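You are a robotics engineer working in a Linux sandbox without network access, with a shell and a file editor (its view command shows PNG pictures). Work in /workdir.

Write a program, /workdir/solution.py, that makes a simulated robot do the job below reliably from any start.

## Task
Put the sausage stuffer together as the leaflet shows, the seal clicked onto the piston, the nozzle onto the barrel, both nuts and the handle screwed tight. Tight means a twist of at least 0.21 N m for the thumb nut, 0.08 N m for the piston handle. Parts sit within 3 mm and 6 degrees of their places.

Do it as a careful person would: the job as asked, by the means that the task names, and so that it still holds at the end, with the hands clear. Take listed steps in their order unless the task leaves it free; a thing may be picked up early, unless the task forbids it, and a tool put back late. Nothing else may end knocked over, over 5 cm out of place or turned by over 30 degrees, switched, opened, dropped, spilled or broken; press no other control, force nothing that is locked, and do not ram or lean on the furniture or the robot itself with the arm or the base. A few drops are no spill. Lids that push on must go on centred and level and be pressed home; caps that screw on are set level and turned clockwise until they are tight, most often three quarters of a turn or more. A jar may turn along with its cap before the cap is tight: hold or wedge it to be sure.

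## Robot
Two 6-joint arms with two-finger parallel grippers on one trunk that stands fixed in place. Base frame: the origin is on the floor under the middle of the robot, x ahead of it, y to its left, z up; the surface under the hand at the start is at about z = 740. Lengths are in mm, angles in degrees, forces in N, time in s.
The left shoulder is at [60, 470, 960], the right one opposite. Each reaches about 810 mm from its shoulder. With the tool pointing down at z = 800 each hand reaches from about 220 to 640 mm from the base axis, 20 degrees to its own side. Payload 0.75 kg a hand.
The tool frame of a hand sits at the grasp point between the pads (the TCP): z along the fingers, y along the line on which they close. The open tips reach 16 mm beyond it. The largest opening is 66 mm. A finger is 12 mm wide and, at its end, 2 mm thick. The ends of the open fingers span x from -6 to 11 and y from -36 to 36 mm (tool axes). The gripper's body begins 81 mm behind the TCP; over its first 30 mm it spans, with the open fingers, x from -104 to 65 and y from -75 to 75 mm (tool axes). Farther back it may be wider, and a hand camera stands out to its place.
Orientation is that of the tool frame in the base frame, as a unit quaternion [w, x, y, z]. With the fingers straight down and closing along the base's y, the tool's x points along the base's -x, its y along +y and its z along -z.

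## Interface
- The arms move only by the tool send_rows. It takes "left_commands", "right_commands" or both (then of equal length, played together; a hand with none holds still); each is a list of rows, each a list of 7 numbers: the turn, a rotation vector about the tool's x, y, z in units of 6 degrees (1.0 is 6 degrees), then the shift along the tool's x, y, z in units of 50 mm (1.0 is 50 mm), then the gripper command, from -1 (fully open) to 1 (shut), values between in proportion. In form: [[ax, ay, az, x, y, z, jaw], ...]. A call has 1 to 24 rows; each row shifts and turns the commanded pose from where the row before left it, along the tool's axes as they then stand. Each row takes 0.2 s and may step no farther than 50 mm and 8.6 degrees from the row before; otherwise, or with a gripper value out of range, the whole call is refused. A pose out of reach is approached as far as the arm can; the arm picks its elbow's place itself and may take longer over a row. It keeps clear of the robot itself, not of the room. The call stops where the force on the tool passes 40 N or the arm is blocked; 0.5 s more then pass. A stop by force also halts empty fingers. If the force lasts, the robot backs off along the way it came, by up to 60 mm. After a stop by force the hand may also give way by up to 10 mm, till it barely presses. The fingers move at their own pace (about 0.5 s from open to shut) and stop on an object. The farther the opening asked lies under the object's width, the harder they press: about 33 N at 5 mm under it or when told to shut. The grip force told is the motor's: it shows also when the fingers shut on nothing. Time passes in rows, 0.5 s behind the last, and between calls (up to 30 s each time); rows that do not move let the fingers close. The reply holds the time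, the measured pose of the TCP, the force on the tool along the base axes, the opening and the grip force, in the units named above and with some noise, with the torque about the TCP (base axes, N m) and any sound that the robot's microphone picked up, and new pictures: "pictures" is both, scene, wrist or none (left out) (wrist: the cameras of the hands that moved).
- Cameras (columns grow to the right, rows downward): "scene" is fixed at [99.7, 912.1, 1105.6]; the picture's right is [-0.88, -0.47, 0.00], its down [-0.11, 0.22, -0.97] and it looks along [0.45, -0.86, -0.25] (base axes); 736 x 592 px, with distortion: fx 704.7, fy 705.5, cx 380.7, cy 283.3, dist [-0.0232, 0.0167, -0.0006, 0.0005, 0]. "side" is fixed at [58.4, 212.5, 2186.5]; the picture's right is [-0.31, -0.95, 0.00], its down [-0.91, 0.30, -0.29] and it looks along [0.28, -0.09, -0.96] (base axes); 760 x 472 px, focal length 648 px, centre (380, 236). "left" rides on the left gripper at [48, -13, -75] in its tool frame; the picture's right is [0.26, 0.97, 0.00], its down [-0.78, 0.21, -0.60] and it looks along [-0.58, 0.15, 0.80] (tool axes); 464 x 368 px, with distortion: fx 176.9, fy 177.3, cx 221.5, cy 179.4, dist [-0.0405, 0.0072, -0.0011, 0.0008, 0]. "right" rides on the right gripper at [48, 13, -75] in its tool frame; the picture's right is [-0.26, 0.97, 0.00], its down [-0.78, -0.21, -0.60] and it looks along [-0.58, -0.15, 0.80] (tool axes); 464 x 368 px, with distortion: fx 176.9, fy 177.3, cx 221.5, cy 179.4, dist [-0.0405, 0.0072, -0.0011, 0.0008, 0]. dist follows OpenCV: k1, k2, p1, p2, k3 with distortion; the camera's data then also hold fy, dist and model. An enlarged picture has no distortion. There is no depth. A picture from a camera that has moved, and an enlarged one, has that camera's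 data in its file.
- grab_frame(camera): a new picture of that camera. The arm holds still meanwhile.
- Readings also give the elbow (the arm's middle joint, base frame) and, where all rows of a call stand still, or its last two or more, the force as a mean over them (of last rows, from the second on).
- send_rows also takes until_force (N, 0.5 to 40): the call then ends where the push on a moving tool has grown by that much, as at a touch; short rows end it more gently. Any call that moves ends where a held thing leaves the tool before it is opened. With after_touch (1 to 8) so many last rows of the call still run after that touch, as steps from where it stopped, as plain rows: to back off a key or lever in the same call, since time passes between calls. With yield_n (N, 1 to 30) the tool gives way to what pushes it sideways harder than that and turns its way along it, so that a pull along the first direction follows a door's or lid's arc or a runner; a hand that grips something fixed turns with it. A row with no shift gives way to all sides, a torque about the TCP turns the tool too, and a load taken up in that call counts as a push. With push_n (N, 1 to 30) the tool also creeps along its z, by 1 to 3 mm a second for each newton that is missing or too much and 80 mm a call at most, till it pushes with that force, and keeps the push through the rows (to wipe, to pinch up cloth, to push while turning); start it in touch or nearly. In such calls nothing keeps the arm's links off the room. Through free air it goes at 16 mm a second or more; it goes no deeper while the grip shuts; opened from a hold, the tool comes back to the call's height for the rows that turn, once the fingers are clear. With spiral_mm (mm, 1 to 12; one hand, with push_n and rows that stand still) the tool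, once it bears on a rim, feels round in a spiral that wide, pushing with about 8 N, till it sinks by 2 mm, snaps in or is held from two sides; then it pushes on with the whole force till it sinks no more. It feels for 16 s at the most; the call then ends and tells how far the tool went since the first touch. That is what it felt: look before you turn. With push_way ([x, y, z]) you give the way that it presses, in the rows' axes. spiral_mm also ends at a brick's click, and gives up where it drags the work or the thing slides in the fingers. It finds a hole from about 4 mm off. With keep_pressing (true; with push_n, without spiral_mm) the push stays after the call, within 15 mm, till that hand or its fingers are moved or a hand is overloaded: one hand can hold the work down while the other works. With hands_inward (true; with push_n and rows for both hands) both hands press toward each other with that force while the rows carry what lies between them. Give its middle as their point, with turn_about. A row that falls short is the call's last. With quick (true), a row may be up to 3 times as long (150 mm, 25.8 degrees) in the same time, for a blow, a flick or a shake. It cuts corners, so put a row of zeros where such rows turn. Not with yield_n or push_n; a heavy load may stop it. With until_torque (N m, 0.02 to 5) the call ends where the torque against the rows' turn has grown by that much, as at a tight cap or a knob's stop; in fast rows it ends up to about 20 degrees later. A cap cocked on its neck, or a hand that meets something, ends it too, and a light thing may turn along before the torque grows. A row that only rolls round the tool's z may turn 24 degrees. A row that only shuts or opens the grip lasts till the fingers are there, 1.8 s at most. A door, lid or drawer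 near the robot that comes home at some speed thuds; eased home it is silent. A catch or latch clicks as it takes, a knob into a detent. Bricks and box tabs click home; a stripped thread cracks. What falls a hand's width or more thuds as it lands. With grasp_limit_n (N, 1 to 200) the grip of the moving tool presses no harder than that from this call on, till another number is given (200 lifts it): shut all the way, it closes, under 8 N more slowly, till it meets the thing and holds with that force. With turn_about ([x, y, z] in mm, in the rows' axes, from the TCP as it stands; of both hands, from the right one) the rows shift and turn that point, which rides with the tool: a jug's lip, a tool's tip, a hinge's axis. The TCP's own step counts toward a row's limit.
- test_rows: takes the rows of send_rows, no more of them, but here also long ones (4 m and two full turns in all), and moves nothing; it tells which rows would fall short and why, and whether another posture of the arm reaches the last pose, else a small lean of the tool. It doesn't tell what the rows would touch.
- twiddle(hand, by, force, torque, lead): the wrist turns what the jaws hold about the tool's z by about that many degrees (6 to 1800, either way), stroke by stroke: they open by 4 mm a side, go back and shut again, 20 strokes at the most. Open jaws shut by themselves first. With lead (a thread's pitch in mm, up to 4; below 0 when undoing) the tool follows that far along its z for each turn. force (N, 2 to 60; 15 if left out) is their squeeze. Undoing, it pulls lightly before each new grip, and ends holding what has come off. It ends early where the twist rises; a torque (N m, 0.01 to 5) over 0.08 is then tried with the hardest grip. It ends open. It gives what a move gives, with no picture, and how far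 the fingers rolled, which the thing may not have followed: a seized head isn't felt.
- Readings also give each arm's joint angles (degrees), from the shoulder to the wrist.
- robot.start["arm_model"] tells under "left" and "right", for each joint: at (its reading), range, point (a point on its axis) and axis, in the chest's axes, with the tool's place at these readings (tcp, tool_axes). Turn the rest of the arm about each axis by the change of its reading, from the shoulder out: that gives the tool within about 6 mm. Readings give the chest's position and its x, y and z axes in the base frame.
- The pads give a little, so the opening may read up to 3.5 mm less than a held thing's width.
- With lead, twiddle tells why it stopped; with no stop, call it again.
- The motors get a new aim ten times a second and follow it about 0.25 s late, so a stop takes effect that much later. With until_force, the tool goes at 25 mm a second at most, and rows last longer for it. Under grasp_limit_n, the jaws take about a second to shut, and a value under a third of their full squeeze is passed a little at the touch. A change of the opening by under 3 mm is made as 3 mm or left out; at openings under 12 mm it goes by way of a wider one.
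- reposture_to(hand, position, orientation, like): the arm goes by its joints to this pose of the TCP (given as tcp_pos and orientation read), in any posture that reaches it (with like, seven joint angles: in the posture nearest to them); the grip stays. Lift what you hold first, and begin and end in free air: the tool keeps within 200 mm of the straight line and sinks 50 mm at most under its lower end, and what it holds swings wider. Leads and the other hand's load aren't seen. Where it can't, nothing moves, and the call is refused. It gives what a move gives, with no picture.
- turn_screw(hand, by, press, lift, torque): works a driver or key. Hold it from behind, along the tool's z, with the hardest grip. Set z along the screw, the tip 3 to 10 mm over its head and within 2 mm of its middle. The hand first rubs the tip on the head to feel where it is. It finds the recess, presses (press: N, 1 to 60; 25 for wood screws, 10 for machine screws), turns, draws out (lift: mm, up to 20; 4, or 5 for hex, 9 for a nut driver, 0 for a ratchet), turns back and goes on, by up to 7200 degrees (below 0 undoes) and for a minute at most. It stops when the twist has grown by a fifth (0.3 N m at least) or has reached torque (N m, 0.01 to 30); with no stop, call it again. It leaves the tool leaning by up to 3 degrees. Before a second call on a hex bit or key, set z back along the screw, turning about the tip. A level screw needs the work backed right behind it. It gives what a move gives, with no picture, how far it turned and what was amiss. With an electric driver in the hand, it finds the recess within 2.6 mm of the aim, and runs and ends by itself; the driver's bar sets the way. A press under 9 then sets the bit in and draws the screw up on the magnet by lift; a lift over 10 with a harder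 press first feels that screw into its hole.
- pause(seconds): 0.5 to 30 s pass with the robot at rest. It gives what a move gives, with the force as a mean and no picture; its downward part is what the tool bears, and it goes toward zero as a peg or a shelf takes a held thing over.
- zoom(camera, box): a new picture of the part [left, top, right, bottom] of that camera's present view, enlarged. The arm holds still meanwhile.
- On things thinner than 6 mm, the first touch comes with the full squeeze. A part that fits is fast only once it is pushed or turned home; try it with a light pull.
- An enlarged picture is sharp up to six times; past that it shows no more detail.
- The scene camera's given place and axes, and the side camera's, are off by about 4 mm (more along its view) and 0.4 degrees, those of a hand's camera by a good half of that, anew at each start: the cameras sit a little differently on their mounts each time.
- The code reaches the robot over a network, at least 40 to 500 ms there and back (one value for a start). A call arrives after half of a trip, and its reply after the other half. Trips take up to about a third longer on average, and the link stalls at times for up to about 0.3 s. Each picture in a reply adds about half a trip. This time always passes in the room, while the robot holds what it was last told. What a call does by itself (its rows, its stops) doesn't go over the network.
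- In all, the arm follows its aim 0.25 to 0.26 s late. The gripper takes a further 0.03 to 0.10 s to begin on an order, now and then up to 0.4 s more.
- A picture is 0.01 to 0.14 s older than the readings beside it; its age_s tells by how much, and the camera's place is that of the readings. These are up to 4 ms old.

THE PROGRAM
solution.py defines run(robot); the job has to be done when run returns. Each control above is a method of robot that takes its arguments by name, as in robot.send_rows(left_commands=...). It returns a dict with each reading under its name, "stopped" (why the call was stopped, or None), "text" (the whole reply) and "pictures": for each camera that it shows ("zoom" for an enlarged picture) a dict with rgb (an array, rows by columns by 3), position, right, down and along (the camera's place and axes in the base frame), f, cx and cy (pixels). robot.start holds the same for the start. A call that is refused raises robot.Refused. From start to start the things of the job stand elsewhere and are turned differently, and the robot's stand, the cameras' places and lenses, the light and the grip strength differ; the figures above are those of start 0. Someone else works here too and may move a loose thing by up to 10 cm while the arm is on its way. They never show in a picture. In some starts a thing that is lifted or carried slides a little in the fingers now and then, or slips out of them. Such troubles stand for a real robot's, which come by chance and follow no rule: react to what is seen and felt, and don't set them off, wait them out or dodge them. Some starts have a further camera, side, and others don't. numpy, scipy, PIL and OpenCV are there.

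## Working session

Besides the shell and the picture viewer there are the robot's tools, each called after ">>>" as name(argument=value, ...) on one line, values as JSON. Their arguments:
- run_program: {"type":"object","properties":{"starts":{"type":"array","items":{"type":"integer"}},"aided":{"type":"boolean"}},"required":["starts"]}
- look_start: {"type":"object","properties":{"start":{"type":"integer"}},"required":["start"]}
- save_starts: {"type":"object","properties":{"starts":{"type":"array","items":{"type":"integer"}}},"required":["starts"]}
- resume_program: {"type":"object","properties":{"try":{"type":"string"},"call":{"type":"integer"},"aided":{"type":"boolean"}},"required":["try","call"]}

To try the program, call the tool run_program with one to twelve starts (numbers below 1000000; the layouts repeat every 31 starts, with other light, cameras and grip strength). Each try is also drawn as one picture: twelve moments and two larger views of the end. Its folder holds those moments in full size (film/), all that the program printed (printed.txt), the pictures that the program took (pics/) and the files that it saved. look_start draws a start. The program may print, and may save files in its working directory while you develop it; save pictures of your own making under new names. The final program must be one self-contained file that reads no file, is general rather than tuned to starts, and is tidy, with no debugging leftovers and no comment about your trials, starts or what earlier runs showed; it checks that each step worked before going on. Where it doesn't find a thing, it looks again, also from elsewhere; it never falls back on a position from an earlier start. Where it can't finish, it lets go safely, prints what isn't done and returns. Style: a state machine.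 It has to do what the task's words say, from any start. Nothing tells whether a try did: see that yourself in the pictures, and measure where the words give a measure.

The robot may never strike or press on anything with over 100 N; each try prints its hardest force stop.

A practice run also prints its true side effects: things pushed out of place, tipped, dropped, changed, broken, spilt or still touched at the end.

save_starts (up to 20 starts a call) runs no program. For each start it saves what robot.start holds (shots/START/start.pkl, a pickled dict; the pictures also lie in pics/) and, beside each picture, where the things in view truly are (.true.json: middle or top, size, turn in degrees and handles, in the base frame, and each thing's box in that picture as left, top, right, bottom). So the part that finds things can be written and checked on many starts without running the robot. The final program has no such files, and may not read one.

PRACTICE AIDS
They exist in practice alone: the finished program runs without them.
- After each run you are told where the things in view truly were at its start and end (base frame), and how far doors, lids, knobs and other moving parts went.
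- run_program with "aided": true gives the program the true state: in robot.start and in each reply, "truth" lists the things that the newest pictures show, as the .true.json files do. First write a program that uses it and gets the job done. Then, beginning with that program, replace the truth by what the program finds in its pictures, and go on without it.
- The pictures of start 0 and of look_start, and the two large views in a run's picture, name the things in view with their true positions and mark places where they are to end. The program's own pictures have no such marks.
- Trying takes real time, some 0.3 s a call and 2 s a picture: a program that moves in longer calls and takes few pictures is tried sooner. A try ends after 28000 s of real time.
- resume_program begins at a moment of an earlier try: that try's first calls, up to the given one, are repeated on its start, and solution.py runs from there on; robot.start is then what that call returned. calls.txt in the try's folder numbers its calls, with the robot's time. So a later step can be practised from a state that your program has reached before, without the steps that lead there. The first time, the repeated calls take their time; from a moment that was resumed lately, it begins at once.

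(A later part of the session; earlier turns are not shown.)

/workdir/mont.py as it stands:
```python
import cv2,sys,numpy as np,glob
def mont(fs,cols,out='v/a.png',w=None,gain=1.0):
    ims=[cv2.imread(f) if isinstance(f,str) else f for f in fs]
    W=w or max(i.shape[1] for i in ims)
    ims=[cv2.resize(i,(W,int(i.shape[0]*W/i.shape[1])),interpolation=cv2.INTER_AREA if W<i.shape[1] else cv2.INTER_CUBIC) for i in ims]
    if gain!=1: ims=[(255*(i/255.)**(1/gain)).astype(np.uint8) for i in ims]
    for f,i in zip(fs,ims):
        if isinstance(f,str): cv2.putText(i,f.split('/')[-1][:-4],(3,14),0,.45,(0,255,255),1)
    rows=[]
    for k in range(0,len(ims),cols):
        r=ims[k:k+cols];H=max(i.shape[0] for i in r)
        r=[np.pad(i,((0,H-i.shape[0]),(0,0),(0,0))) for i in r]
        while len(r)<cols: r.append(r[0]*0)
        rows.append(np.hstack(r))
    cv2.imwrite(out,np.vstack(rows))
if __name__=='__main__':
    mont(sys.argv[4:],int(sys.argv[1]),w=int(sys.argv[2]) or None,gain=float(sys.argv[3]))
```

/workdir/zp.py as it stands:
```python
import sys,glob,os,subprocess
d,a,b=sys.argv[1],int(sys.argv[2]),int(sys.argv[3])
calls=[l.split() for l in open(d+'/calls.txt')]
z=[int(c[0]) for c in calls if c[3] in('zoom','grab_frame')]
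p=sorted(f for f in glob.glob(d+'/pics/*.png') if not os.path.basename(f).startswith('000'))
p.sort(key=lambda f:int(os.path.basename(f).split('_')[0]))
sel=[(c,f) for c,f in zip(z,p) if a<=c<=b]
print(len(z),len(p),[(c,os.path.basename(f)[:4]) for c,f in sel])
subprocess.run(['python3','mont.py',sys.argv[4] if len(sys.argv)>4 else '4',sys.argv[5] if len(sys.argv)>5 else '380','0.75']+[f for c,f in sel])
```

>>> run_program(starts=[5005,5006,5007,5008,5009,5010,5011,5012,5013,5014,5015,5016])

```text
start 5005: the program ran to its end; ended at 1471 s after 930 calls; force stops 0; side effects: none; picture: runs/077_start5005/film.png
truly, at the start (base frame, mm): stuffer base middle [437.0, -32.0, 826.0], turned -111.0 degrees; stuffer barrel middle [473.0, 348.0, 799.0], turned -91.0 degrees; stuffer piston middle [479.0, -413.0, 836.0], turned -81.0 degrees; guide bridge middle [370.0, -369.0, 751.0], turned -81.0 degrees; sausage nozzle middle [349.0, 215.0, 764.0], turned -91.0 degrees; piston seal middle [455.0, -255.0, 750.0], turned -46.0 degrees; thumb nut middle [278.0, 338.0, 754.0], turned -128.0 degrees; thumb nut middle [305.0, -398.0, 754.0], turned -40.0 degrees; piston handle middle [270.0, -272.0, 759.0], turned 136.0 degrees; parts tray middle [409.0, 289.0, 752.0], turned -91.0 degrees; parts tray middle [385.0, -367.0, 745.0], turned -81.0 degrees; oregano shaker middle [645.0, -301.0, 786.0], turned -90.0 degrees; fennel shaker middle [645.0, -377.0, 786.0], turned -90.0 degrees; leaflet middle [701.0, 248.0, 873.0], turned -90.0 degrees
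truly, at the end (base frame, mm): stuffer base middle [366.0, -37.0, 826.0], turned -56.0 degrees; stuffer barrel middle [352.0, -46.0, 814.0], turned -58.0 degrees; stuffer piston middle [366.0, -38.0, 855.0], turned -73.0 degrees; guide bridge middle [367.0, -37.0, 897.0], turned -56.0 degrees; sausage nozzle middle [277.0, -94.0, 781.0], turned -57.0 degrees; piston seal middle [366.0, -38.0, 777.0], turned -72.0 degrees; thumb nut middle [324.0, 25.0, 914.0], turned -59.0 degrees; thumb nut middle [408.0, -99.0, 914.0], turned -80.0 degrees; piston handle middle [366.0, -38.0, 953.0], turned -162.0 degrees; parts tray middle [386.0, -366.0, 745.0], turned -81.0 degrees; parts tray middle [408.0, 291.0, 752.0], turned -91.0 degrees; fennel shaker middle [645.0, -377.0, 786.0], turned -90.0 degrees; parmesan shaker middle [645.0, -453.0, 786.0], turned -90.0 degrees
SURVEY
BASE
BASE
BASE
BASE
BARREL
NOZZLE
SEAL
PISTON
BRIDGE
NUT
NUT
trouble: the second nut slipped out of the right hand
RECOVER
NUT
trouble: the second nut slipped out of the right hand
RECOVER
NUT
planning again: the second nut can't be taken as planned
HANDLE
CHECK
the stuffer is together

start 5006: the program ran to its end; ended at 1122 s after 737 calls; force stops 0; side effects: none; picture: runs/077_start5006/film.png
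truly, at the start (base frame, mm): stuffer base middle [519.0, 16.0, 826.0], turned 97.0 degrees; stuffer barrel middle [516.0, 373.0, 799.0], turned -89.0 degrees; stuffer piston middle [512.0, -404.0, 836.0], turned -86.0 degrees; guide bridge middle [408.0, -351.0, 751.0], turned -86.0 degrees; sausage nozzle middle [397.0, 236.0, 764.0], turned -89.0 degrees; piston seal middle [491.0, -290.0, 750.0], turned 89.0 degrees; thumb nut middle [394.0, 383.0, 754.0], turned -37.0 degrees; thumb nut middle [291.0, -427.0, 754.0], turned 15.0 degrees; piston handle middle [350.0, -330.0, 759.0], turned 92.0 degrees; parts tray middle [454.0, 312.0, 752.0], turned -89.0 degrees; parts tray middle [423.0, -350.0, 745.0], turned -86.0 degrees
truly, at the end (base frame, mm): stuffer base middle [335.0, -82.0, 826.0], turned 112.0 degrees; stuffer barrel middle [350.0, -76.0, 814.0], turned 111.0 degrees; stuffer piston middle [334.0, -83.0, 855.0], turned 40.0 degrees; guide bridge middle [334.0, -83.0, 897.0], turned 112.0 degrees; sausage nozzle middle [432.0, -45.0, 781.0], turned 111.0 degrees; piston seal middle [334.0, -83.0, 777.0], turned 21.0 degrees; thumb nut middle [307.0, -13.0, 914.0], turned 66.0 degrees; thumb nut middle [363.0, -152.0, 914.0], turned 169.0 degrees; piston handle middle [334.0, -83.0, 953.0], turned -110.0 degrees; parts tray middle [423.0, -350.0, 745.0], turned -86.0 degrees; parts tray middle [454.0, 312.0, 752.0], turned -89.0 degrees
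SURVEY
BASE
BASE
BASE
BARREL
NOZZLE
SEAL
PISTON
BRIDGE
NUT
NUT
HANDLE
CHECK
the stuffer is together

start 5007: the program ran to its end; ended at 1394 s after 852 calls; force stops 0; side effects: none; picture: runs/077_start5007/film.png
truly, at the start (base frame, mm): stuffer base middle [517.0, 74.0, 826.0], turned 110.0 degrees; stuffer barrel middle [570.0, 421.0, 799.0], turned -92.0 degrees; stuffer piston middle [556.0, -350.0, 836.0], turned -92.0 degrees; guide bridge middle [459.0, -286.0, 751.0], turned -92.0 degrees; sausage nozzle middle [444.0, 291.0, 764.0], turned -92.0 degrees; piston seal middle [567.0, -222.0, 750.0], turned -39.0 degrees; thumb nut middle [378.0, 404.0, 754.0], turned -92.0 degrees; thumb nut middle [366.0, -75.0, 750.0], turned 7.0 degrees; piston handle middle [359.0, -325.0, 759.0], turned -149.0 degrees; parts tray middle [474.0, -287.0, 745.0], turned -92.0 degrees; parts tray middle [504.0, 363.0, 752.0], turned -92.0 degrees
truly, at the end (base frame, mm): stuffer base middle [398.0, 102.0, 826.0], turned 67.0 degrees; stuffer barrel middle [413.0, 96.0, 814.0], turned 66.0 degrees; stuffer piston middle [398.0, 102.0, 855.0], turned 143.0 degrees; guide bridge middle [398.0, 103.0, 897.0], turned -113.0 degrees; sausage nozzle middle [494.0, 60.0, 781.0], turned 66.0 degrees; piston seal middle [398.0, 102.0, 777.0], turned 172.0 degrees; thumb nut middle [368.0, 33.0, 914.0], turned -57.0 degrees; thumb nut middle [428.0, 171.0, 914.0], turned -160.0 degrees; piston handle middle [398.0, 102.0, 953.0], turned -28.0 degrees; parts tray middle [504.0, 363.0, 752.0], turned -92.0 degrees; parts tray middle [474.0, -287.0, 745.0], turned -92.0 degrees
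SURVEY
BASE
BASE
trouble: the base can't be taken as planned
RECOVER
BASE
BASE
BASE
BASE
BARREL
NOZZLE
SEAL
PISTON
BRIDGE
NUT
NUT
trouble: the second nut did not stay where it was put
RECOVER
NUT
HANDLE
CHECK
the stuffer is together

start 5008: the program ran to its end; ended at 1246 s after 787 calls; force stops 0; side effects: none; picture: runs/077_start5008/film.png
truly, at the start (base frame, mm): stuffer base middle [425.0, 28.0, 826.0], turned 62.0 degrees; stuffer barrel middle [437.0, 392.0, 799.0], turned -92.0 degrees; stuffer piston middle [399.0, -386.0, 836.0], turned -83.0 degrees; guide bridge middle [323.0, -317.0, 751.0], turned -84.0 degrees; sausage nozzle middle [311.0, 261.0, 764.0], turned -92.0 degrees; piston seal middle [416.0, -247.0, 750.0], turned -84.0 degrees; thumb nut middle [227.0, 338.0, 754.0], turned -106.0 degrees; thumb nut middle [251.0, -350.0, 754.0], turned -133.0 degrees; piston handle middle [236.0, -219.0, 759.0], turned -105.0 degrees; parts tray middle [338.0, -316.0, 745.0], turned -84.0 degrees; parts tray middle [372.0, 334.0, 752.0], turned -92.0 degrees; oregano shaker middle [595.0, -251.0, 786.0], turned -90.0 degrees
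truly, at the end (base frame, mm): stuffer base middle [342.0, -20.0, 826.0], turned 107.0 degrees; stuffer barrel middle [358.0, -16.0, 814.0], turned 106.0 degrees; stuffer piston middle [342.0, -21.0, 855.0], turned -17.0 degrees; guide bridge middle [342.0, -21.0, 897.0], turned -73.0 degrees; sausage nozzle middle [443.0, 8.0, 781.0], turned 106.0 degrees; piston seal middle [342.0, -21.0, 777.0], turned -8.0 degrees; thumb nut middle [321.0, 52.0, 914.0], turned -58.0 degrees; thumb nut middle [363.0, -92.0, 914.0], turned 43.0 degrees; piston handle middle [342.0, -21.0, 953.0], turned 73.0 degrees; parts tray middle [338.0, -316.0, 745.0], turned -84.0 degrees; parts tray middle [372.0, 334.0, 752.0], turned -92.0 degrees; parmesan shaker middle [595.0, -403.0, 786.0], turned -90.0 degrees; chili shaker middle [595.0, -479.0, 786.0], turned -90.0 degrees; fennel shaker middle [595.0, -327.0, 786.0], turned -90.0 degrees; oregano shaker middle [595.0, -251.0, 786.0], turned -90.0 degrees; parts tray middle [595.0, -365.0, 745.0], turned -90.0 degrees
SURVEY
BASE
BASE
BASE
BASE
BARREL
NOZZLE
SEAL
PISTON
BRIDGE
NUT
NUT
HANDLE
CHECK
the stuffer is together

start 5009: the program ran to its end; ended at 1311 s after 799 calls; force stops 0; side effects: none; picture: runs/077_start5009/film.png
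truly, at the start (base frame, mm): stuffer base middle [486.0, 154.0, 826.0], turned 174.0 degrees; stuffer barrel middle [510.0, 474.0, 799.0], turned -97.0 degrees; stuffer piston middle [514.0, -293.0, 836.0], turned -22.0 degrees; guide bridge middle [434.0, -226.0, 751.0], turned -87.0 degrees; sausage nozzle middle [374.0, 354.0, 764.0], turned -97.0 degrees; piston seal middle [507.0, -134.0, 750.0], turned 165.0 degrees; thumb nut middle [468.0, 363.0, 754.0], turned -45.0 degrees; thumb nut middle [412.0, -45.0, 750.0], turned -84.0 degrees; piston handle middle [332.0, -130.0, 759.0], turned -1.0 degrees; parts tray middle [440.0, 422.0, 752.0], turned -97.0 degrees; parts tray middle [449.0, -225.0, 745.0], turned -87.0 degrees; leaflet middle [765.0, 419.0, 873.0], turned -91.0 degrees; oregano shaker middle [695.0, -151.0, 786.0], turned -90.0 degrees; fennel shaker middle [695.0, -227.0, 786.0], turned -90.0 degrees
truly, at the end (base frame, mm): stuffer base middle [407.0, 101.0, 826.0], turned -159.0 degrees; stuffer barrel middle [401.0, 117.0, 814.0], turned -160.0 degrees; stuffer piston middle [406.0, 101.0, 855.0], turned -131.0 degrees; guide bridge middle [407.0, 100.0, 897.0], turned -159.0 degrees; sausage nozzle middle [371.0, 200.0, 781.0], turned -160.0 degrees; piston seal middle [406.0, 101.0, 777.0], turned 44.0 degrees; thumb nut middle [337.0, 74.0, 914.0], turned 56.0 degrees; thumb nut middle [477.0, 128.0, 914.0], turned 135.0 degrees; piston handle middle [406.0, 101.0, 953.0], turned 99.0 degrees; parts tray middle [441.0, 424.0, 752.0], turned -97.0 degrees; parts tray middle [449.0, -225.0, 745.0], turned -87.0 degrees
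SURVEY
BASE
BASE
BASE
BARREL
NOZZLE
SEAL
PISTON
BRIDGE
NUT
NUT
HANDLE
CHECK
the stuffer is together

start 5010: the program ran to its end; ended at 1202 s after 776 calls; force stops 0; side effects: none; picture: runs/077_start5010/film.png
truly, at the start (base frame, mm): stuffer base middle [456.0, 110.0, 826.0], turned 2.0 degrees; stuffer barrel middle [486.0, 470.0, 799.0], turned -89.0 degrees; stuffer piston middle [532.0, -273.0, 836.0], turned -81.0 degrees; guide bridge middle [424.0, -230.0, 751.0], turned -81.0 degrees; sausage nozzle middle [367.0, 334.0, 764.0], turned -89.0 degrees; piston seal middle [513.0, -154.0, 750.0], turned -81.0 degrees; thumb nut middle [530.0, 329.0, 754.0], turned 71.0 degrees; thumb nut middle [351.0, -185.0, 754.0], turned 72.0 degrees; piston handle middle [370.0, -26.0, 755.0], turned 179.0 degrees; parts tray middle [439.0, -227.0, 745.0], turned -81.0 degrees; parts tray middle [423.0, 409.0, 752.0], turned -89.0 degrees
truly, at the end (base frame, mm): stuffer base middle [364.0, 162.0, 826.0], turned -25.0 degrees; stuffer barrel middle [357.0, 148.0, 814.0], turned -26.0 degrees; stuffer piston middle [364.0, 162.0, 855.0], turned -33.0 degrees; guide bridge middle [364.0, 163.0, 897.0], turned 155.0 degrees; sausage nozzle middle [319.0, 68.0, 781.0], turned -26.0 degrees; piston seal middle [364.0, 162.0, 777.0], turned -67.0 degrees; thumb nut middle [432.0, 131.0, 914.0], turned -171.0 degrees; thumb nut middle [297.0, 194.0, 914.0], turned -51.0 degrees; piston handle middle [364.0, 162.0, 953.0], turned 18.0 degrees; parts tray middle [423.0, 408.0, 752.0], turned -89.0 degrees; parts tray middle [439.0, -227.0, 745.0], turned -81.0 degrees
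SURVEY
BASE
BASE
BARREL
NOZZLE
SEAL
PISTON
BRIDGE
NUT
NUT
HANDLE
CHECK
the stuffer is together

start 5011: the program ran to its end; ended at 1247 s after 755 calls; force stops 0; side effects: none; picture: runs/077_start5011/film.png
truly, at the start (base frame, mm): stuffer base middle [514.0, 10.0, 826.0], turned -110.0 degrees; stuffer barrel middle [470.0, 454.0, 799.0], turned -104.0 degrees; stuffer piston middle [482.0, -350.0, 836.0], turned 59.0 degrees; guide bridge middle [397.0, -277.0, 751.0], turned -89.0 degrees; sausage nozzle middle [320.0, 353.0, 764.0], turned -104.0 degrees; piston seal middle [481.0, -201.0, 750.0], turned -55.0 degrees; thumb nut middle [462.0, 354.0, 754.0], turned -165.0 degrees; thumb nut middle [343.0, -103.0, 750.0], turned -140.0 degrees; piston handle middle [318.0, -345.0, 759.0], turned -120.0 degrees; parts tray middle [412.0, -277.0, 745.0], turned -89.0 degrees; parts tray middle [394.0, 411.0, 752.0], turned -104.0 degrees; leaflet middle [724.0, 369.0, 873.0], turned -90.0 degrees; oregano shaker middle [645.0, -201.0, 786.0], turned -90.0 degrees; fennel shaker middle [645.0, -277.0, 786.0], turned -90.0 degrees; checked napkin middle [711.0, 1.0, 764.0], its own corners [[616.0, -13.0, 741.0], [667.0, 84.0, 740.0], [750.0, 71.0, 741.0], [738.0, -130.0, 743.0]], 24% lying open; parmesan shaker middle [645.0, -353.0, 786.0], turned -90.0 degrees
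truly, at the end (base frame, mm): stuffer base middle [274.0, 23.0, 826.0], turned 85.0 degrees; stuffer barrel middle [291.0, 21.0, 814.0], turned 84.0 degrees; stuffer piston middle [275.0, 22.0, 855.0], turned -71.0 degrees; guide bridge middle [274.0, 23.0, 897.0], turned -95.0 degrees; sausage nozzle middle [379.0, 12.0, 781.0], turned 84.0 degrees; piston seal middle [275.0, 22.0, 777.0], turned -34.0 degrees; thumb nut middle [281.0, 98.0, 914.0], turned -59.0 degrees; thumb nut middle [268.0, -52.0, 914.0], turned 61.0 degrees; piston handle middle [275.0, 22.0, 953.0], turned -161.0 degrees; parts tray middle [394.0, 412.0, 752.0], turned -104.0 degrees; parts tray middle [412.0, -277.0, 745.0], turned -89.0 degrees; chili shaker middle [645.0, -429.0, 786.0], turned -90.0 degrees; parmesan shaker middle [645.0, -353.0, 786.0], turned -90.0 degrees
SURVEY
BASE
BASE
BASE
BASE
BASE
BASE
BARREL
NOZZLE
SEAL
PISTON
BRIDGE
NUT
NUT
HANDLE
CHECK
the stuffer is together

start 5012: the program ran to its end; ended at 1116 s after 766 calls; force stops 0; side effects: none; picture: runs/077_start5012/film.png
truly, at the start (base frame, mm): stuffer base middle [399.0, -129.0, 826.0], turned 160.0 degrees; stuffer barrel middle [421.0, 277.0, 799.0], turned -93.0 degrees; stuffer piston middle [422.0, -494.0, 836.0], turned 24.0 degrees; guide bridge middle [329.0, -450.0, 751.0], turned -93.0 degrees; sausage nozzle middle [293.0, 148.0, 764.0], turned -93.0 degrees; piston seal middle [417.0, -370.0, 750.0], turned 57.0 degrees; thumb nut middle [285.0, 337.0, 754.0], turned 44.0 degrees; thumb nut middle [244.0, -489.0, 754.0], turned -177.0 degrees; piston handle middle [271.0, -385.0, 759.0], turned -90.0 degrees; parts tray middle [355.0, 220.0, 752.0],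 turned -93.0 degrees; parts tray middle [371.0, -430.0, 745.0], turned -90.0 degrees; oregano shaker middle [595.0, -351.0, 786.0], turned -90.0 degrees; fennel shaker middle [595.0, -427.0, 786.0], turned -90.0 degrees; checked napkin middle [661.0, -149.0, 764.0], its own corners [[566.0, -163.0, 741.0], [617.0, -66.0, 740.0], [700.0, -79.0, 741.0], [688.0, -280.0, 743.0]], 24% lying open; parmesan shaker middle [595.0, -503.0, 786.0], turned -90.0 degrees; parts tray middle [595.0, -465.0, 745.0], turned -90.0 degrees
truly, at the end (base frame, mm): stuffer base middle [312.0, -42.0, 826.0], turned 131.0 degrees; stuffer barrel middle [325.0, -32.0, 814.0], turned 130.0 degrees; stuffer piston middle [312.0, -43.0, 855.0], turned 105.0 degrees; guide bridge middle [312.0, -43.0, 897.0], turned -49.0 degrees; sausage nozzle middle [392.0, 25.0, 781.0], turned 130.0 degrees; piston seal middle [312.0, -43.0, 777.0], turned -27.0 degrees; thumb nut middle [263.0, 14.0, 914.0], turned 167.0 degrees; thumb nut middle [361.0, -99.0, 914.0], turned -15.0 degrees; piston handle middle [312.0, -43.0, 953.0], turned 76.0 degrees; parts tray middle [375.0, -431.0, 745.0], turned -90.0 degrees; parts tray middle [355.0, 220.0, 752.0], turned -93.0 degrees; fennel shaker middle [595.0, -427.0, 786.0], turned -90.0 degrees; oregano shaker middle [595.0, -351.0, 786.0], turned -90.0 degrees; parmesan shaker middle [595.0, -503.0, 786.0], turned -90.0 degrees; chili shaker middle [595.0, -579.0, 786.0], turned -90.0 degrees; parts tray middle [595.0, -465.0, 745.0], turned -90.0 degrees
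SURVEY
BASE
BASE
BARREL
NOZZLE
SEAL
PISTON
BRIDGE
trouble: the bridge slipped out of the right hand
RECOVER
BRIDGE
NUT
NUT
trouble: the second nut is not where it was
RECOVER
NUT
HANDLE
CHECK
the stuffer is together

start 5013: the program ran to its end; ended at 1155 s after 768 calls; force stops 0; side effects: none; picture: runs/077_start5013/film.png
truly, at the start (base frame, mm): stuffer base middle [409.0, 128.0, 826.0], turned -29.0 degrees; stuffer barrel middle [408.0, 465.0, 799.0], turned -99.0 degrees; stuffer piston middle [416.0, -289.0, 836.0], turned 0.0 degrees; guide bridge middle [328.0, -254.0, 751.0], turned -89.0 degrees; sausage nozzle middle [267.0, 351.0, 764.0], turned -99.0 degrees; piston seal middle [226.0, -248.0, 750.0], turned -5.0 degrees; thumb nut middle [304.0, 408.0, 754.0], turned 73.0 degrees; thumb nut middle [264.0, -332.0, 754.0], turned -156.0 degrees; piston handle middle [436.0, -51.0, 755.0], turned 171.0 degrees; parts tray middle [343.0, -254.0, 745.0], turned -89.0 degrees; parts tray middle [336.0, 416.0, 752.0], turned -99.0 degrees; oregano shaker middle [595.0, -151.0, 786.0], turned -90.0 degrees; fennel shaker middle [595.0, -227.0, 786.0], turned -90.0 degrees; parmesan shaker middle [595.0, -303.0, 786.0], turned -90.0 degrees; parts tray middle [595.0, -265.0, 745.0], turned -90.0 degrees; checked napkin middle [661.0, 51.0, 764.0], its own corners [[566.0, 37.0, 741.0], [617.0, 135.0, 740.0], [700.0, 121.0, 741.0], [688.0, -79.0, 743.0]], 24% lying open
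truly, at the end (base frame, mm): stuffer base middle [298.0, 24.0, 826.0], turned 82.0 degrees; stuffer barrel middle [314.0, 21.0, 814.0], turned 81.0 degrees; stuffer piston middle [298.0, 23.0, 855.0], turned -169.0 degrees; guide bridge middle [298.0, 24.0, 897.0], turned -98.0 degrees; sausage nozzle middle [402.0, 7.0, 781.0], turned 80.0 degrees; piston seal middle [298.0, 23.0, 777.0], turned -83.0 degrees; thumb nut middle [309.0, 98.0, 914.0], turned 177.0 degrees; thumb nut middle [287.0, -50.0, 914.0], turned 55.0 degrees; piston handle middle [298.0, 23.0, 953.0], turned 1.0 degrees; parts tray middle [336.0, 416.0, 752.0], turned -99.0 degrees; parts tray middle [343.0, -254.0, 745.0], turned -89.0 degrees; chili shaker middle [595.0, -379.0, 786.0], turned -90.0 degrees; parmesan shaker middle [595.0, -303.0, 786.0], turned -90.0 degrees; fennel shaker middle [595.0, -227.0, 786.0], turned -90.0 degrees
SURVEY
BASE
BASE
BASE
BASE
BARREL
NOZZLE
SEAL
PISTON
BRIDGE
NUT
NUT
HANDLE
CHECK
the stuffer is together

start 5014: the program ran to its end; ended at 1252 s after 786 calls; force stops 2, the hardest at 44 N; side effects: none; picture: runs/077_start5014/film.png
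truly, at the start (base frame, mm): stuffer base middle [438.0, 17.0, 826.0], turned 137.0 degrees; stuffer barrel middle [516.0, 376.0, 799.0], turned -102.0 degrees; stuffer piston middle [524.0, -344.0, 836.0], turned -88.0 degrees; guide bridge middle [433.0, -324.0, 751.0], turned -102.0 degrees; sausage nozzle middle [369.0, 270.0, 764.0], turned -102.0 degrees; piston seal middle [519.0, -224.0, 750.0], turned -88.0 degrees; thumb nut middle [307.0, 397.0, 754.0], turned 144.0 degrees; thumb nut middle [313.0, -330.0, 754.0], turned -3.0 degrees; piston handle middle [302.0, -183.0, 759.0], turned 127.0 degrees; parts tray middle [442.0, 331.0, 752.0], turned -102.0 degrees; parts tray middle [436.0, -288.0, 745.0], turned -88.0 degrees; leaflet middle [803.0, 304.0, 873.0], turned -82.0 degrees
truly, at the end (base frame, mm): stuffer base middle [380.0, -35.0, 826.0], turned 132.0 degrees; stuffer barrel middle [392.0, -24.0, 814.0], turned 131.0 degrees; stuffer piston middle [379.0, -35.0, 855.0], turned 178.0 degrees; guide bridge middle [380.0, -36.0, 897.0], turned -48.0 degrees; sausage nozzle middle [459.0, 34.0, 781.0], turned 131.0 degrees; piston seal middle [379.0, -35.0, 777.0], turned 119.0 degrees; thumb nut middle [330.0, 21.0, 914.0], turned 168.0 degrees; thumb nut middle [430.0, -90.0, 914.0], turned 108.0 degrees; piston handle middle [379.0, -35.0, 953.0], turned 69.0 degrees; parts tray middle [442.0, 332.0, 752.0], turned -102.0 degrees; parts tray middle [436.0, -288.0, 745.0], turned -88.0 degrees
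SURVEY
BASE
BASE
BASE
BARREL
NOZZLE
trouble: the left hand has met something
RECOVER
NOZZLE
SEAL
PISTON
BRIDGE
NUT
NUT
trouble: the second nut is not where it was
RECOVER
NUT
HANDLE
CHECK
the stuffer is together

start 5015: the program ran to its end; ended at 1166 s after 819 calls; force stops 0; side effects: none; picture: runs/077_start5015/film.png
truly, at the start (base frame, mm): stuffer base middle [362.0, 10.0, 826.0], turned -52.0 degrees; stuffer barrel middle [433.0, 417.0, 799.0], turned -92.0 degrees; stuffer piston middle [427.0, -395.0, 836.0], turned -88.0 degrees; guide bridge middle [325.0, -338.0, 751.0], turned -88.0 degrees; sausage nozzle middle [307.0, 287.0, 764.0], turned -92.0 degrees; piston seal middle [423.0, -275.0, 750.0], turned -88.0 degrees; thumb nut middle [315.0, 448.0, 754.0], turned 81.0 degrees; thumb nut middle [410.0, -148.0, 750.0], turned 138.0 degrees; piston handle middle [227.0, -392.0, 759.0], turned -105.0 degrees; parts tray middle [367.0, 359.0, 752.0], turned -92.0 degrees; parts tray middle [340.0, -338.0, 745.0], turned -88.0 degrees
truly, at the end (base frame, mm): stuffer base middle [335.0, -36.0, 826.0], turned -17.0 degrees; stuffer barrel middle [330.0, -52.0, 814.0], turned -18.0 degrees; stuffer piston middle [336.0, -36.0, 855.0], turned 107.0 degrees; guide bridge middle [336.0, -35.0, 897.0], turned 163.0 degrees; sausage nozzle middle [303.0, -136.0, 780.0], turned -18.0 degrees; piston seal middle [336.0, -36.0, 777.0], turned 125.0 degrees; thumb nut middle [263.0, -14.0, 914.0], turned -124.0 degrees; thumb nut middle [407.0, -58.0, 914.0], turned 0.0 degrees; piston handle middle [336.0, -36.0, 953.0], turned 137.0 degrees; parts tray middle [340.0, -338.0, 745.0], turned -88.0 degrees; parts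 tray middle [367.0, 359.0, 752.0], turned -92.0 degrees; parmesan shaker middle [595.0, -403.0, 786.0], turned -90.0 degrees; chili shaker middle [595.0, -479.0, 786.0], turned -90.0 degrees; fennel shaker middle [595.0, -327.0, 786.0], turned -90.0 degrees; parts tray middle [595.0, -365.0, 745.0], turned -90.0 degrees; oregano shaker middle [595.0, -251.0, 786.0], turned -90.0 degrees
SURVEY
BASE
BASE
BASE
BARREL
NOZZLE
SEAL
trouble: the seal slipped out of the right hand
RECOVER
SEAL
PISTON
BRIDGE
NUT
trouble: the first nut slipped out of the left hand
RECOVER
NUT
NUT
HANDLE
CHECK
the stuffer is together

start 5016: the program ran to its end; ended at 1287 s after 813 calls; force stops 0; side effects: none; picture: runs/077_start5016/film.png
truly, at the start (base frame, mm): stuffer base middle [364.0, -71.0, 826.0], turned -173.0 degrees; stuffer barrel middle [417.0, 270.0, 799.0], turned -87.0 degrees; stuffer piston middle [428.0, -506.0, 836.0], turned -116.0 degrees; guide bridge middle [330.0, -412.0, 751.0], turned -90.0 degrees; sausage nozzle middle [302.0, 130.0, 764.0], turned -87.0 degrees; piston seal middle [409.0, -374.0, 750.0], turned 62.0 degrees; thumb nut middle [310.0, 325.0, 754.0], turned 68.0 degrees; thumb nut middle [301.0, -261.0, 751.0], turned 48.0 degrees; piston handle middle [283.0, -478.0, 759.0], turned -86.0 degrees; parts tray middle [345.0, -412.0, 745.0], turned -90.0 degrees; oregano shaker middle [595.0, -351.0, 786.0], turned -90.0 degrees; fennel shaker middle [595.0, -427.0, 786.0], turned -90.0 degrees; parts tray middle [356.0, 208.0, 752.0], turned -87.0 degrees; parmesan shaker middle [595.0, -503.0, 786.0], turned -90.0 degrees; parts tray middle [595.0, -465.0, 745.0], turned -90.0 degrees; chili shaker middle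 [595.0, -579.0, 786.0], turned -90.0 degrees
truly, at the end (base frame, mm): stuffer base middle [331.0, -44.0, 826.0], turned 167.0 degrees; stuffer barrel middle [335.0, -28.0, 814.0], turned 166.0 degrees; stuffer piston middle [332.0, -45.0, 855.0], turned 3.0 degrees; guide bridge middle [332.0, -44.0, 897.0], turned -13.0 degrees; sausage nozzle middle [356.0, 58.0, 781.0], turned 166.0 degrees; piston seal middle [332.0, -45.0, 777.0], turned -4.0 degrees; thumb nut middle [258.0, -28.0, 914.0], turned 43.0 degrees; thumb nut middle [405.0, -61.0, 914.0], turned -78.0 degrees; piston handle middle [332.0, -45.0, 953.0], turned -106.0 degrees; parts tray middle [345.0, -412.0, 745.0], turned -90.0 degrees; parts tray middle [356.0, 208.0, 752.0], turned -87.0 degrees; fennel shaker middle [595.0, -427.0, 786.0], turned -90.0 degrees; oregano shaker middle [595.0, -351.0, 786.0], turned -90.0 degrees; parmesan shaker middle [595.0, -503.0, 786.0], turned -90.0 degrees; chili shaker middle [595.0, -579.0, 786.0], turned -90.0 degrees; parts tray middle [595.0, -465.0, 745.0], turned -90.0 degrees
SURVEY
BASE
BASE
BARREL
NOZZLE
SEAL
PISTON
BRIDGE
NUT
NUT
HANDLE
CHECK
the stuffer is together
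```

```bash
cd /workdir; grep -v "s send_rows$\|s zoom$" runs/077_start5014/calls.txt | head; awk '$1>=105 && $1<=175 {printf "%s:%s%s ", $1, $2, ($4=="zoom"?"z":"")}' runs/077_start5014/calls.txt; python3 zp.py runs/077_start5014 112 175 6 240
```

```text
105:175.8 106:176.9 107:178.4 108:178.6z 109:181.9 110:182.1z 111:183.7 112:184.8 113:186.9 114:187.4z 115:187.8z 116:193.6 117:194.5 118:194.7z 119:196.9 120:197.1z 121:198.8 122:199.0z 123:201.1 124:202.2 125:203.1 126:205.0 127:205.2z 128:210.2 129:210.4z 130:210.8z 131:213.0 132:213.2z 133:214.5 134:214.9z 135:220.0 136:220.2z 137:221.8 138:222.2z 139:222.6z 140:225.1 141:227.8 142:229.9 143:230.1z 144:231.8 145:232.1z 146:232.5z 147:234.2 148:234.6z 149:235.0z 150:237.3 151:240.0 152:241.6 153:243.1 154:243.3z 155:245.1 156:245.4z 157:246.0z 158:246.5z 159:247.7 160:249.1 161:250.4 162:252.5 163:257.3 164:258.4 165:264.0 166:265.3 167:265.5z 168:271.4 169:273.5 170:273.7z 171:274.1z 172:276.4 173:276.6z 174:277.8 175:278.1z 221 221 [(114, '139_'), (115, '140_'), (118, '144_'), (120, '146_'), (122, '148_'), (127, '154_'), (129, '156_'), (130, '157_'), (132, '159_'), (134, '161_'), (136, '164_'), (138, '166_'), (139, '167_'), (143, '171_'), (145, '174_'), (146, '175_'), (148, '177_'), (149, '178_'), (154, '183_'), (156, '186_'), (157, '187_'), (158, '188_'), (167, '198_'), (170, '202_'), (171, '203_'), (173, '205_'), (175, '207_')]
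```

View /workdir/v/a.png

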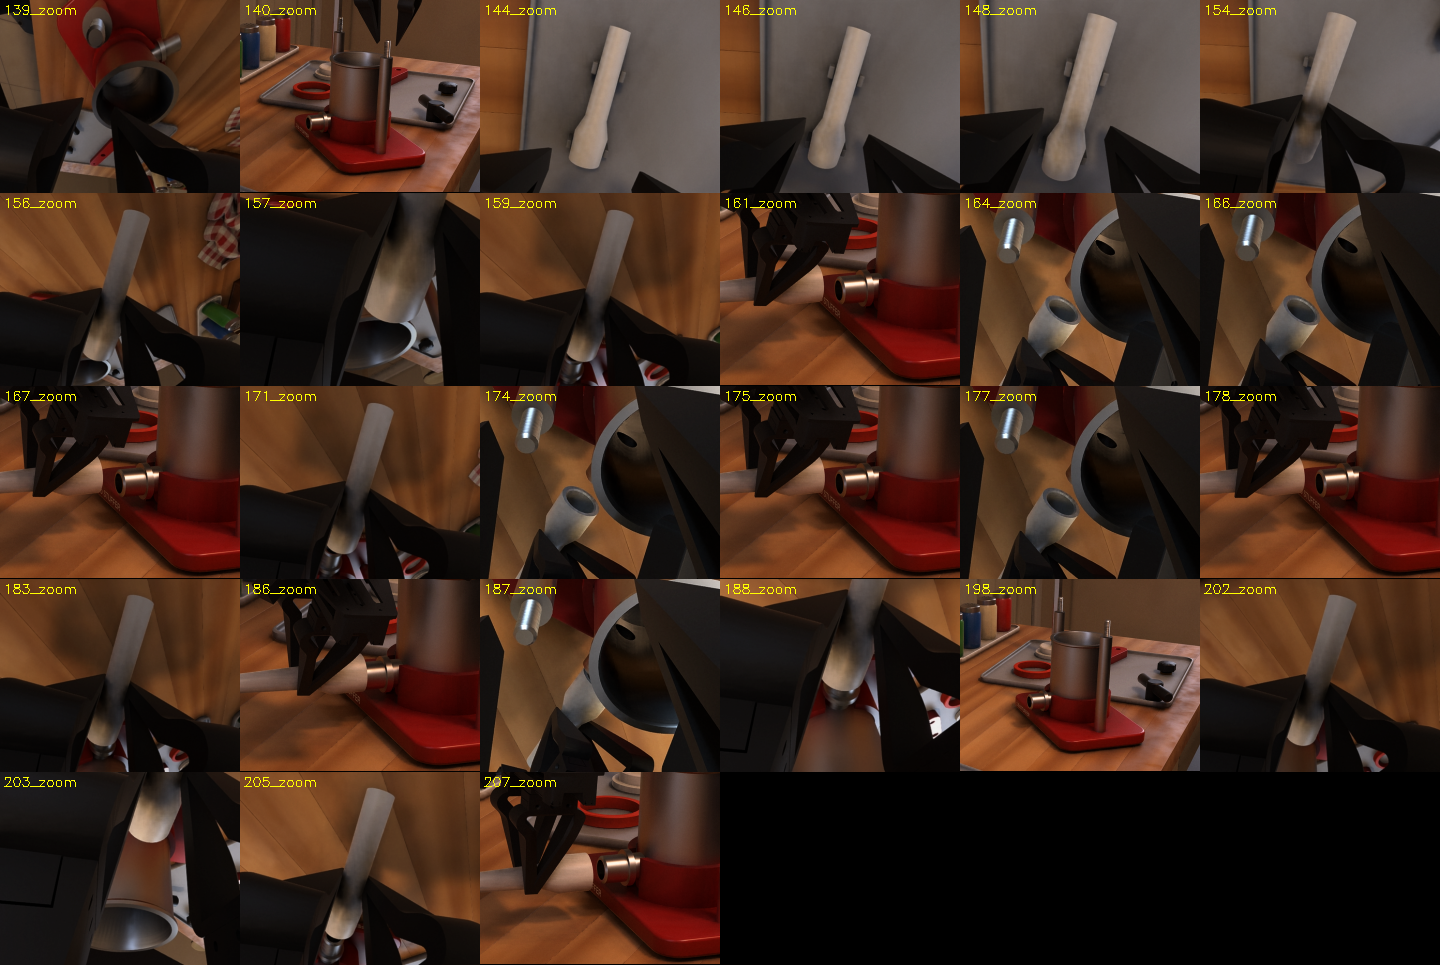

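View /workdir/runs/077_start5014/film.png

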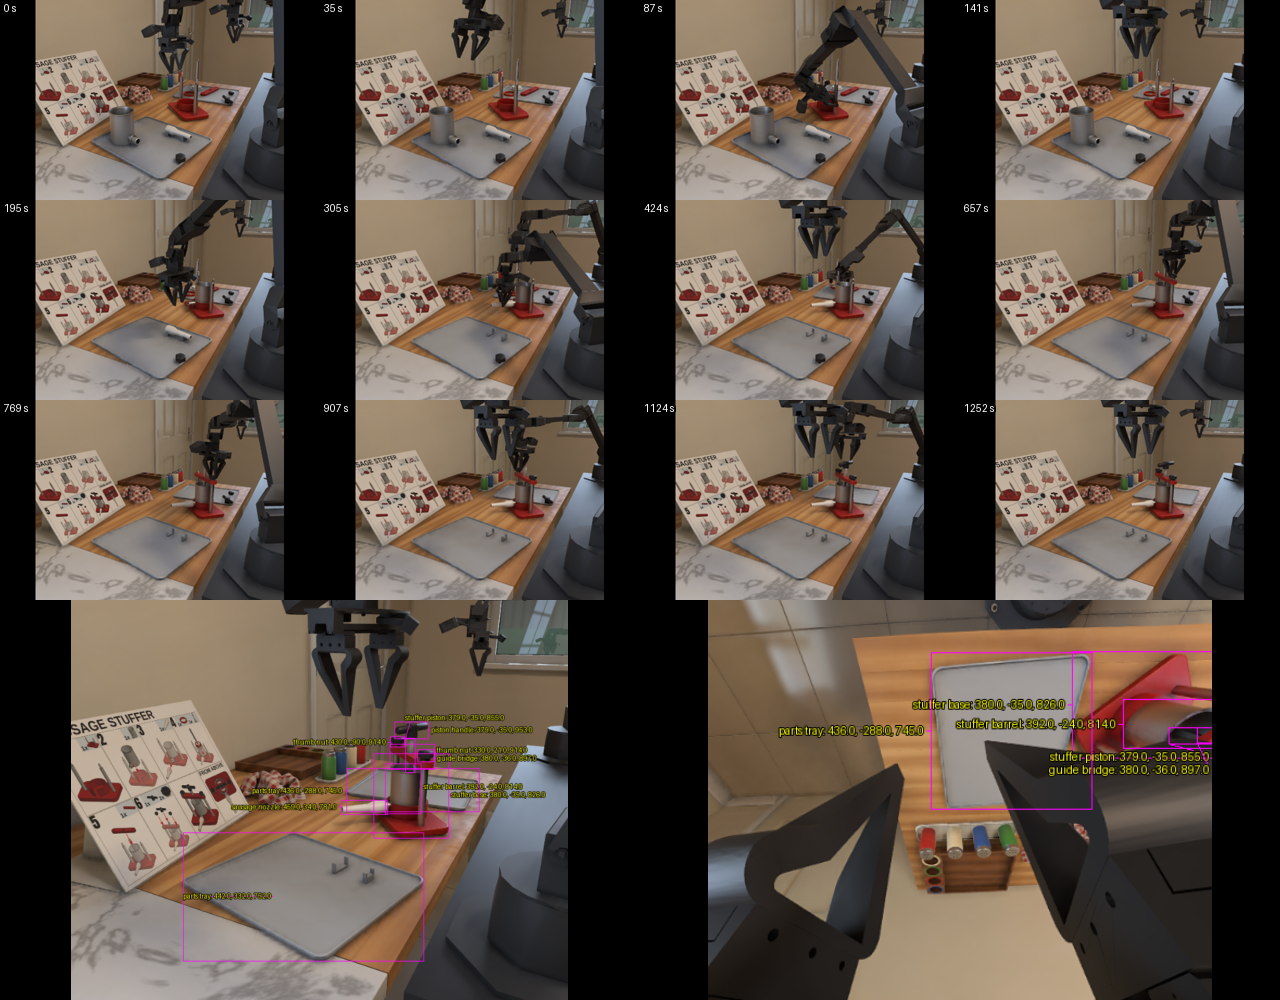

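```bash
cd /workdir && for f in 159 171 183 188 205 164 174 187; do echo -n "$f "; cat runs/077_start5014/pics/${f}_zoom.json | cut -c1-150; echo; done; cat > solution.py <<'EOF'
def run(robot):
    print(robot.start["text"])
EOF
```

```text
159 {"position": [485.8, 104.4, 867.5], "right": [0.8035, -0.5201, 0.2897], "down": [-0.5886, -0.6208, 0.5179], "along": [-0.0895, -0.5866, -0.805], "f": 

171 {"position": [481.1, 107.9, 872.3], "right": [0.8119, -0.4917, 0.3149], "down": [-0.5826, -0.6466, 0.4924], "along": [-0.0385, -0.5832, -0.8114], "f":

183 {"position": [464.1, 102.1, 866.1], "right": [0.811, -0.5049, 0.2957], "down": [-0.58, -0.6268, 0.5203], "along": [-0.0773, -0.5934, -0.8012], "f": 22

188 {"position": [472.9, 97.9, 864.4], "right": [0.7894, -0.5425, 0.2873], "down": [-0.6024, -0.5949, 0.532], "along": [-0.1177, -0.5932, -0.7965], "f": 3

205 {"position": [503.3, 91.1, 863.3], "right": [0.838, -0.5454, 0.0184], "down": [-0.4699, -0.7041, 0.5325], "along": [-0.2775, -0.4548, -0.8463], "f": 2

164 {"position": [392.1, -155.3, 1041.0], "right": [-0.9531, 0.3029, 0.0023], "down": [0.2416, 0.7558, 0.6085], "along": [0.1826, 0.5805, -0.7935], "f": 8

174 {"position": [392.4, -154.0, 1041.1], "right": [-0.9537, 0.3005, 0.0004], "down": [0.2379, 0.7542, 0.612], "along": [0.1836, 0.5838, -0.7908], "f": 85

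187 {"position": [392.6, -153.6, 1041.1], "right": [-0.9541, 0.2994, -0.0003], "down": [0.2366, 0.7543, 0.6125], "along": [0.1836, 0.5844, -0.7905], "f": 
```

>>> resume_program(try="runs/077_start5014", call=152)

```text
start 5014: the program ran to its end; ended at 242 s after 0 calls; force stops 1, the hardest at 40 N; side effects: sp nozzle is still touched; sp barrel is still touched; picture: runs/078_start5014/film.png
truly, at the start (base frame, mm): stuffer base middle [438.0, 17.0, 826.0], turned 137.0 degrees; stuffer barrel middle [516.0, 376.0, 799.0], turned -102.0 degrees; stuffer piston middle [524.0, -344.0, 836.0], turned -88.0 degrees; guide bridge middle [433.0, -324.0, 751.0], turned -102.0 degrees; sausage nozzle middle [369.0, 270.0, 764.0], turned -102.0 degrees; piston seal middle [519.0, -224.0, 750.0], turned -88.0 degrees; thumb nut middle [307.0, 397.0, 754.0], turned 144.0 degrees; thumb nut middle [313.0, -330.0, 754.0], turned -3.0 degrees; piston handle middle [302.0, -183.0, 759.0], turned 127.0 degrees; parts tray middle [442.0, 331.0, 752.0], turned -102.0 degrees; parts tray middle [436.0, -288.0, 745.0], turned -88.0 degrees; leaflet middle [803.0, 304.0, 873.0], turned -82.0 degrees
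truly, at the end (base frame, mm): stuffer base middle [380.0, -33.0, 826.0], turned 133.0 degrees; stuffer barrel middle [392.0, -22.0, 814.0], turned 134.0 degrees; stuffer piston middle [524.0, -344.0, 836.0], turned -88.0 degrees; guide bridge middle [433.0, -324.0, 751.0], turned -102.0 degrees; sausage nozzle middle [463.0, 58.0, 787.0], turned 135.0 degrees; piston seal middle [519.0, -224.0, 750.0], turned -88.0 degrees; thumb nut middle [307.0, 398.0, 754.0], turned 144.0 degrees; thumb nut middle [313.0, -330.0, 754.0], turned -3.0 degrees; piston handle middle [302.0, -183.0, 759.0], turned 127.0 degrees; parts tray middle [442.0, 332.0, 752.0], turned -102.0 degrees; parts tray middle [436.0, -288.0, 745.0], turned -88.0 degrees; checked napkin middle [761.0, -49.0, 764.0], its own corners [[666.0, -63.0, 741.0], [717.0, 34.0, 740.0], [800.0, 21.0, 741.0], [788.0, -180.0, 743.0]], 24% lying open; oregano shaker middle [695.0, -251.0, 786.0], turned -90.0 degrees; fennel shaker middle [695.0, -327.0, 786.0], turned -90.0 degrees; leaflet middle [803.0, 304.0, 873.0], turned -82.0 degrees; parts tray middle [695.0, -365.0, 745.0], turned -90.0 degrees
clock: 241.6
left_tcp_pos: [457.5, 53.8, 792.3]
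left_orientation: [0.096, 0.917, 0.37, 0.116]
left_contact_force: [-1.0, 1.3, 0.3]
left_mean force: [7.04, 15.79, 21.46]
left_ft_torque: [0.01, 0.04, -0.01]
left_opening: 17.3
left_gripper_force: 32.8
left_joint angles: [49.4, 46.5, 0.0, 71.3, -12.2, 47.9, -79.5]
left_elbow: [228.0, 274.0, 1122.9]
right_tcp_pos: [407.8, -104.9, 967.2]
right_orientation: [0.009, -0.691, 0.723, 0.005]
right_contact_force: [-0.7, -0.4, -0.3]
right_mean force: [-1.06, -1.15, -0.44]
right_ft_torque: [-0.02, -0.01, 0.04]
right_opening: 33.7
right_gripper_force: 0.0
right_joint angles: [46.2, 30.0, 0.0, 64.3, 0.5, 84.6, -41.3]
right_elbow: [200.1, -324.1, 1190.0]
left joints allow a turn about the tool's z of: [90.0, -250.0]
the left tool went since the first touch: [-21.2, -3.5, -3.5]
chest position: [-0.0, 0.0, 960.0]
chest axes: [[1.0, 0.0, 0.0], [0.0, 1.0, 0.0], [0.0, 0.0, 1.0]]
stops so far: 1, the hardest at 40 N
stopped in row 1 (left hand): the force on the tool passed its limit at 40 N (the readings are from after the stop); the commanded pose is now the measured one
```

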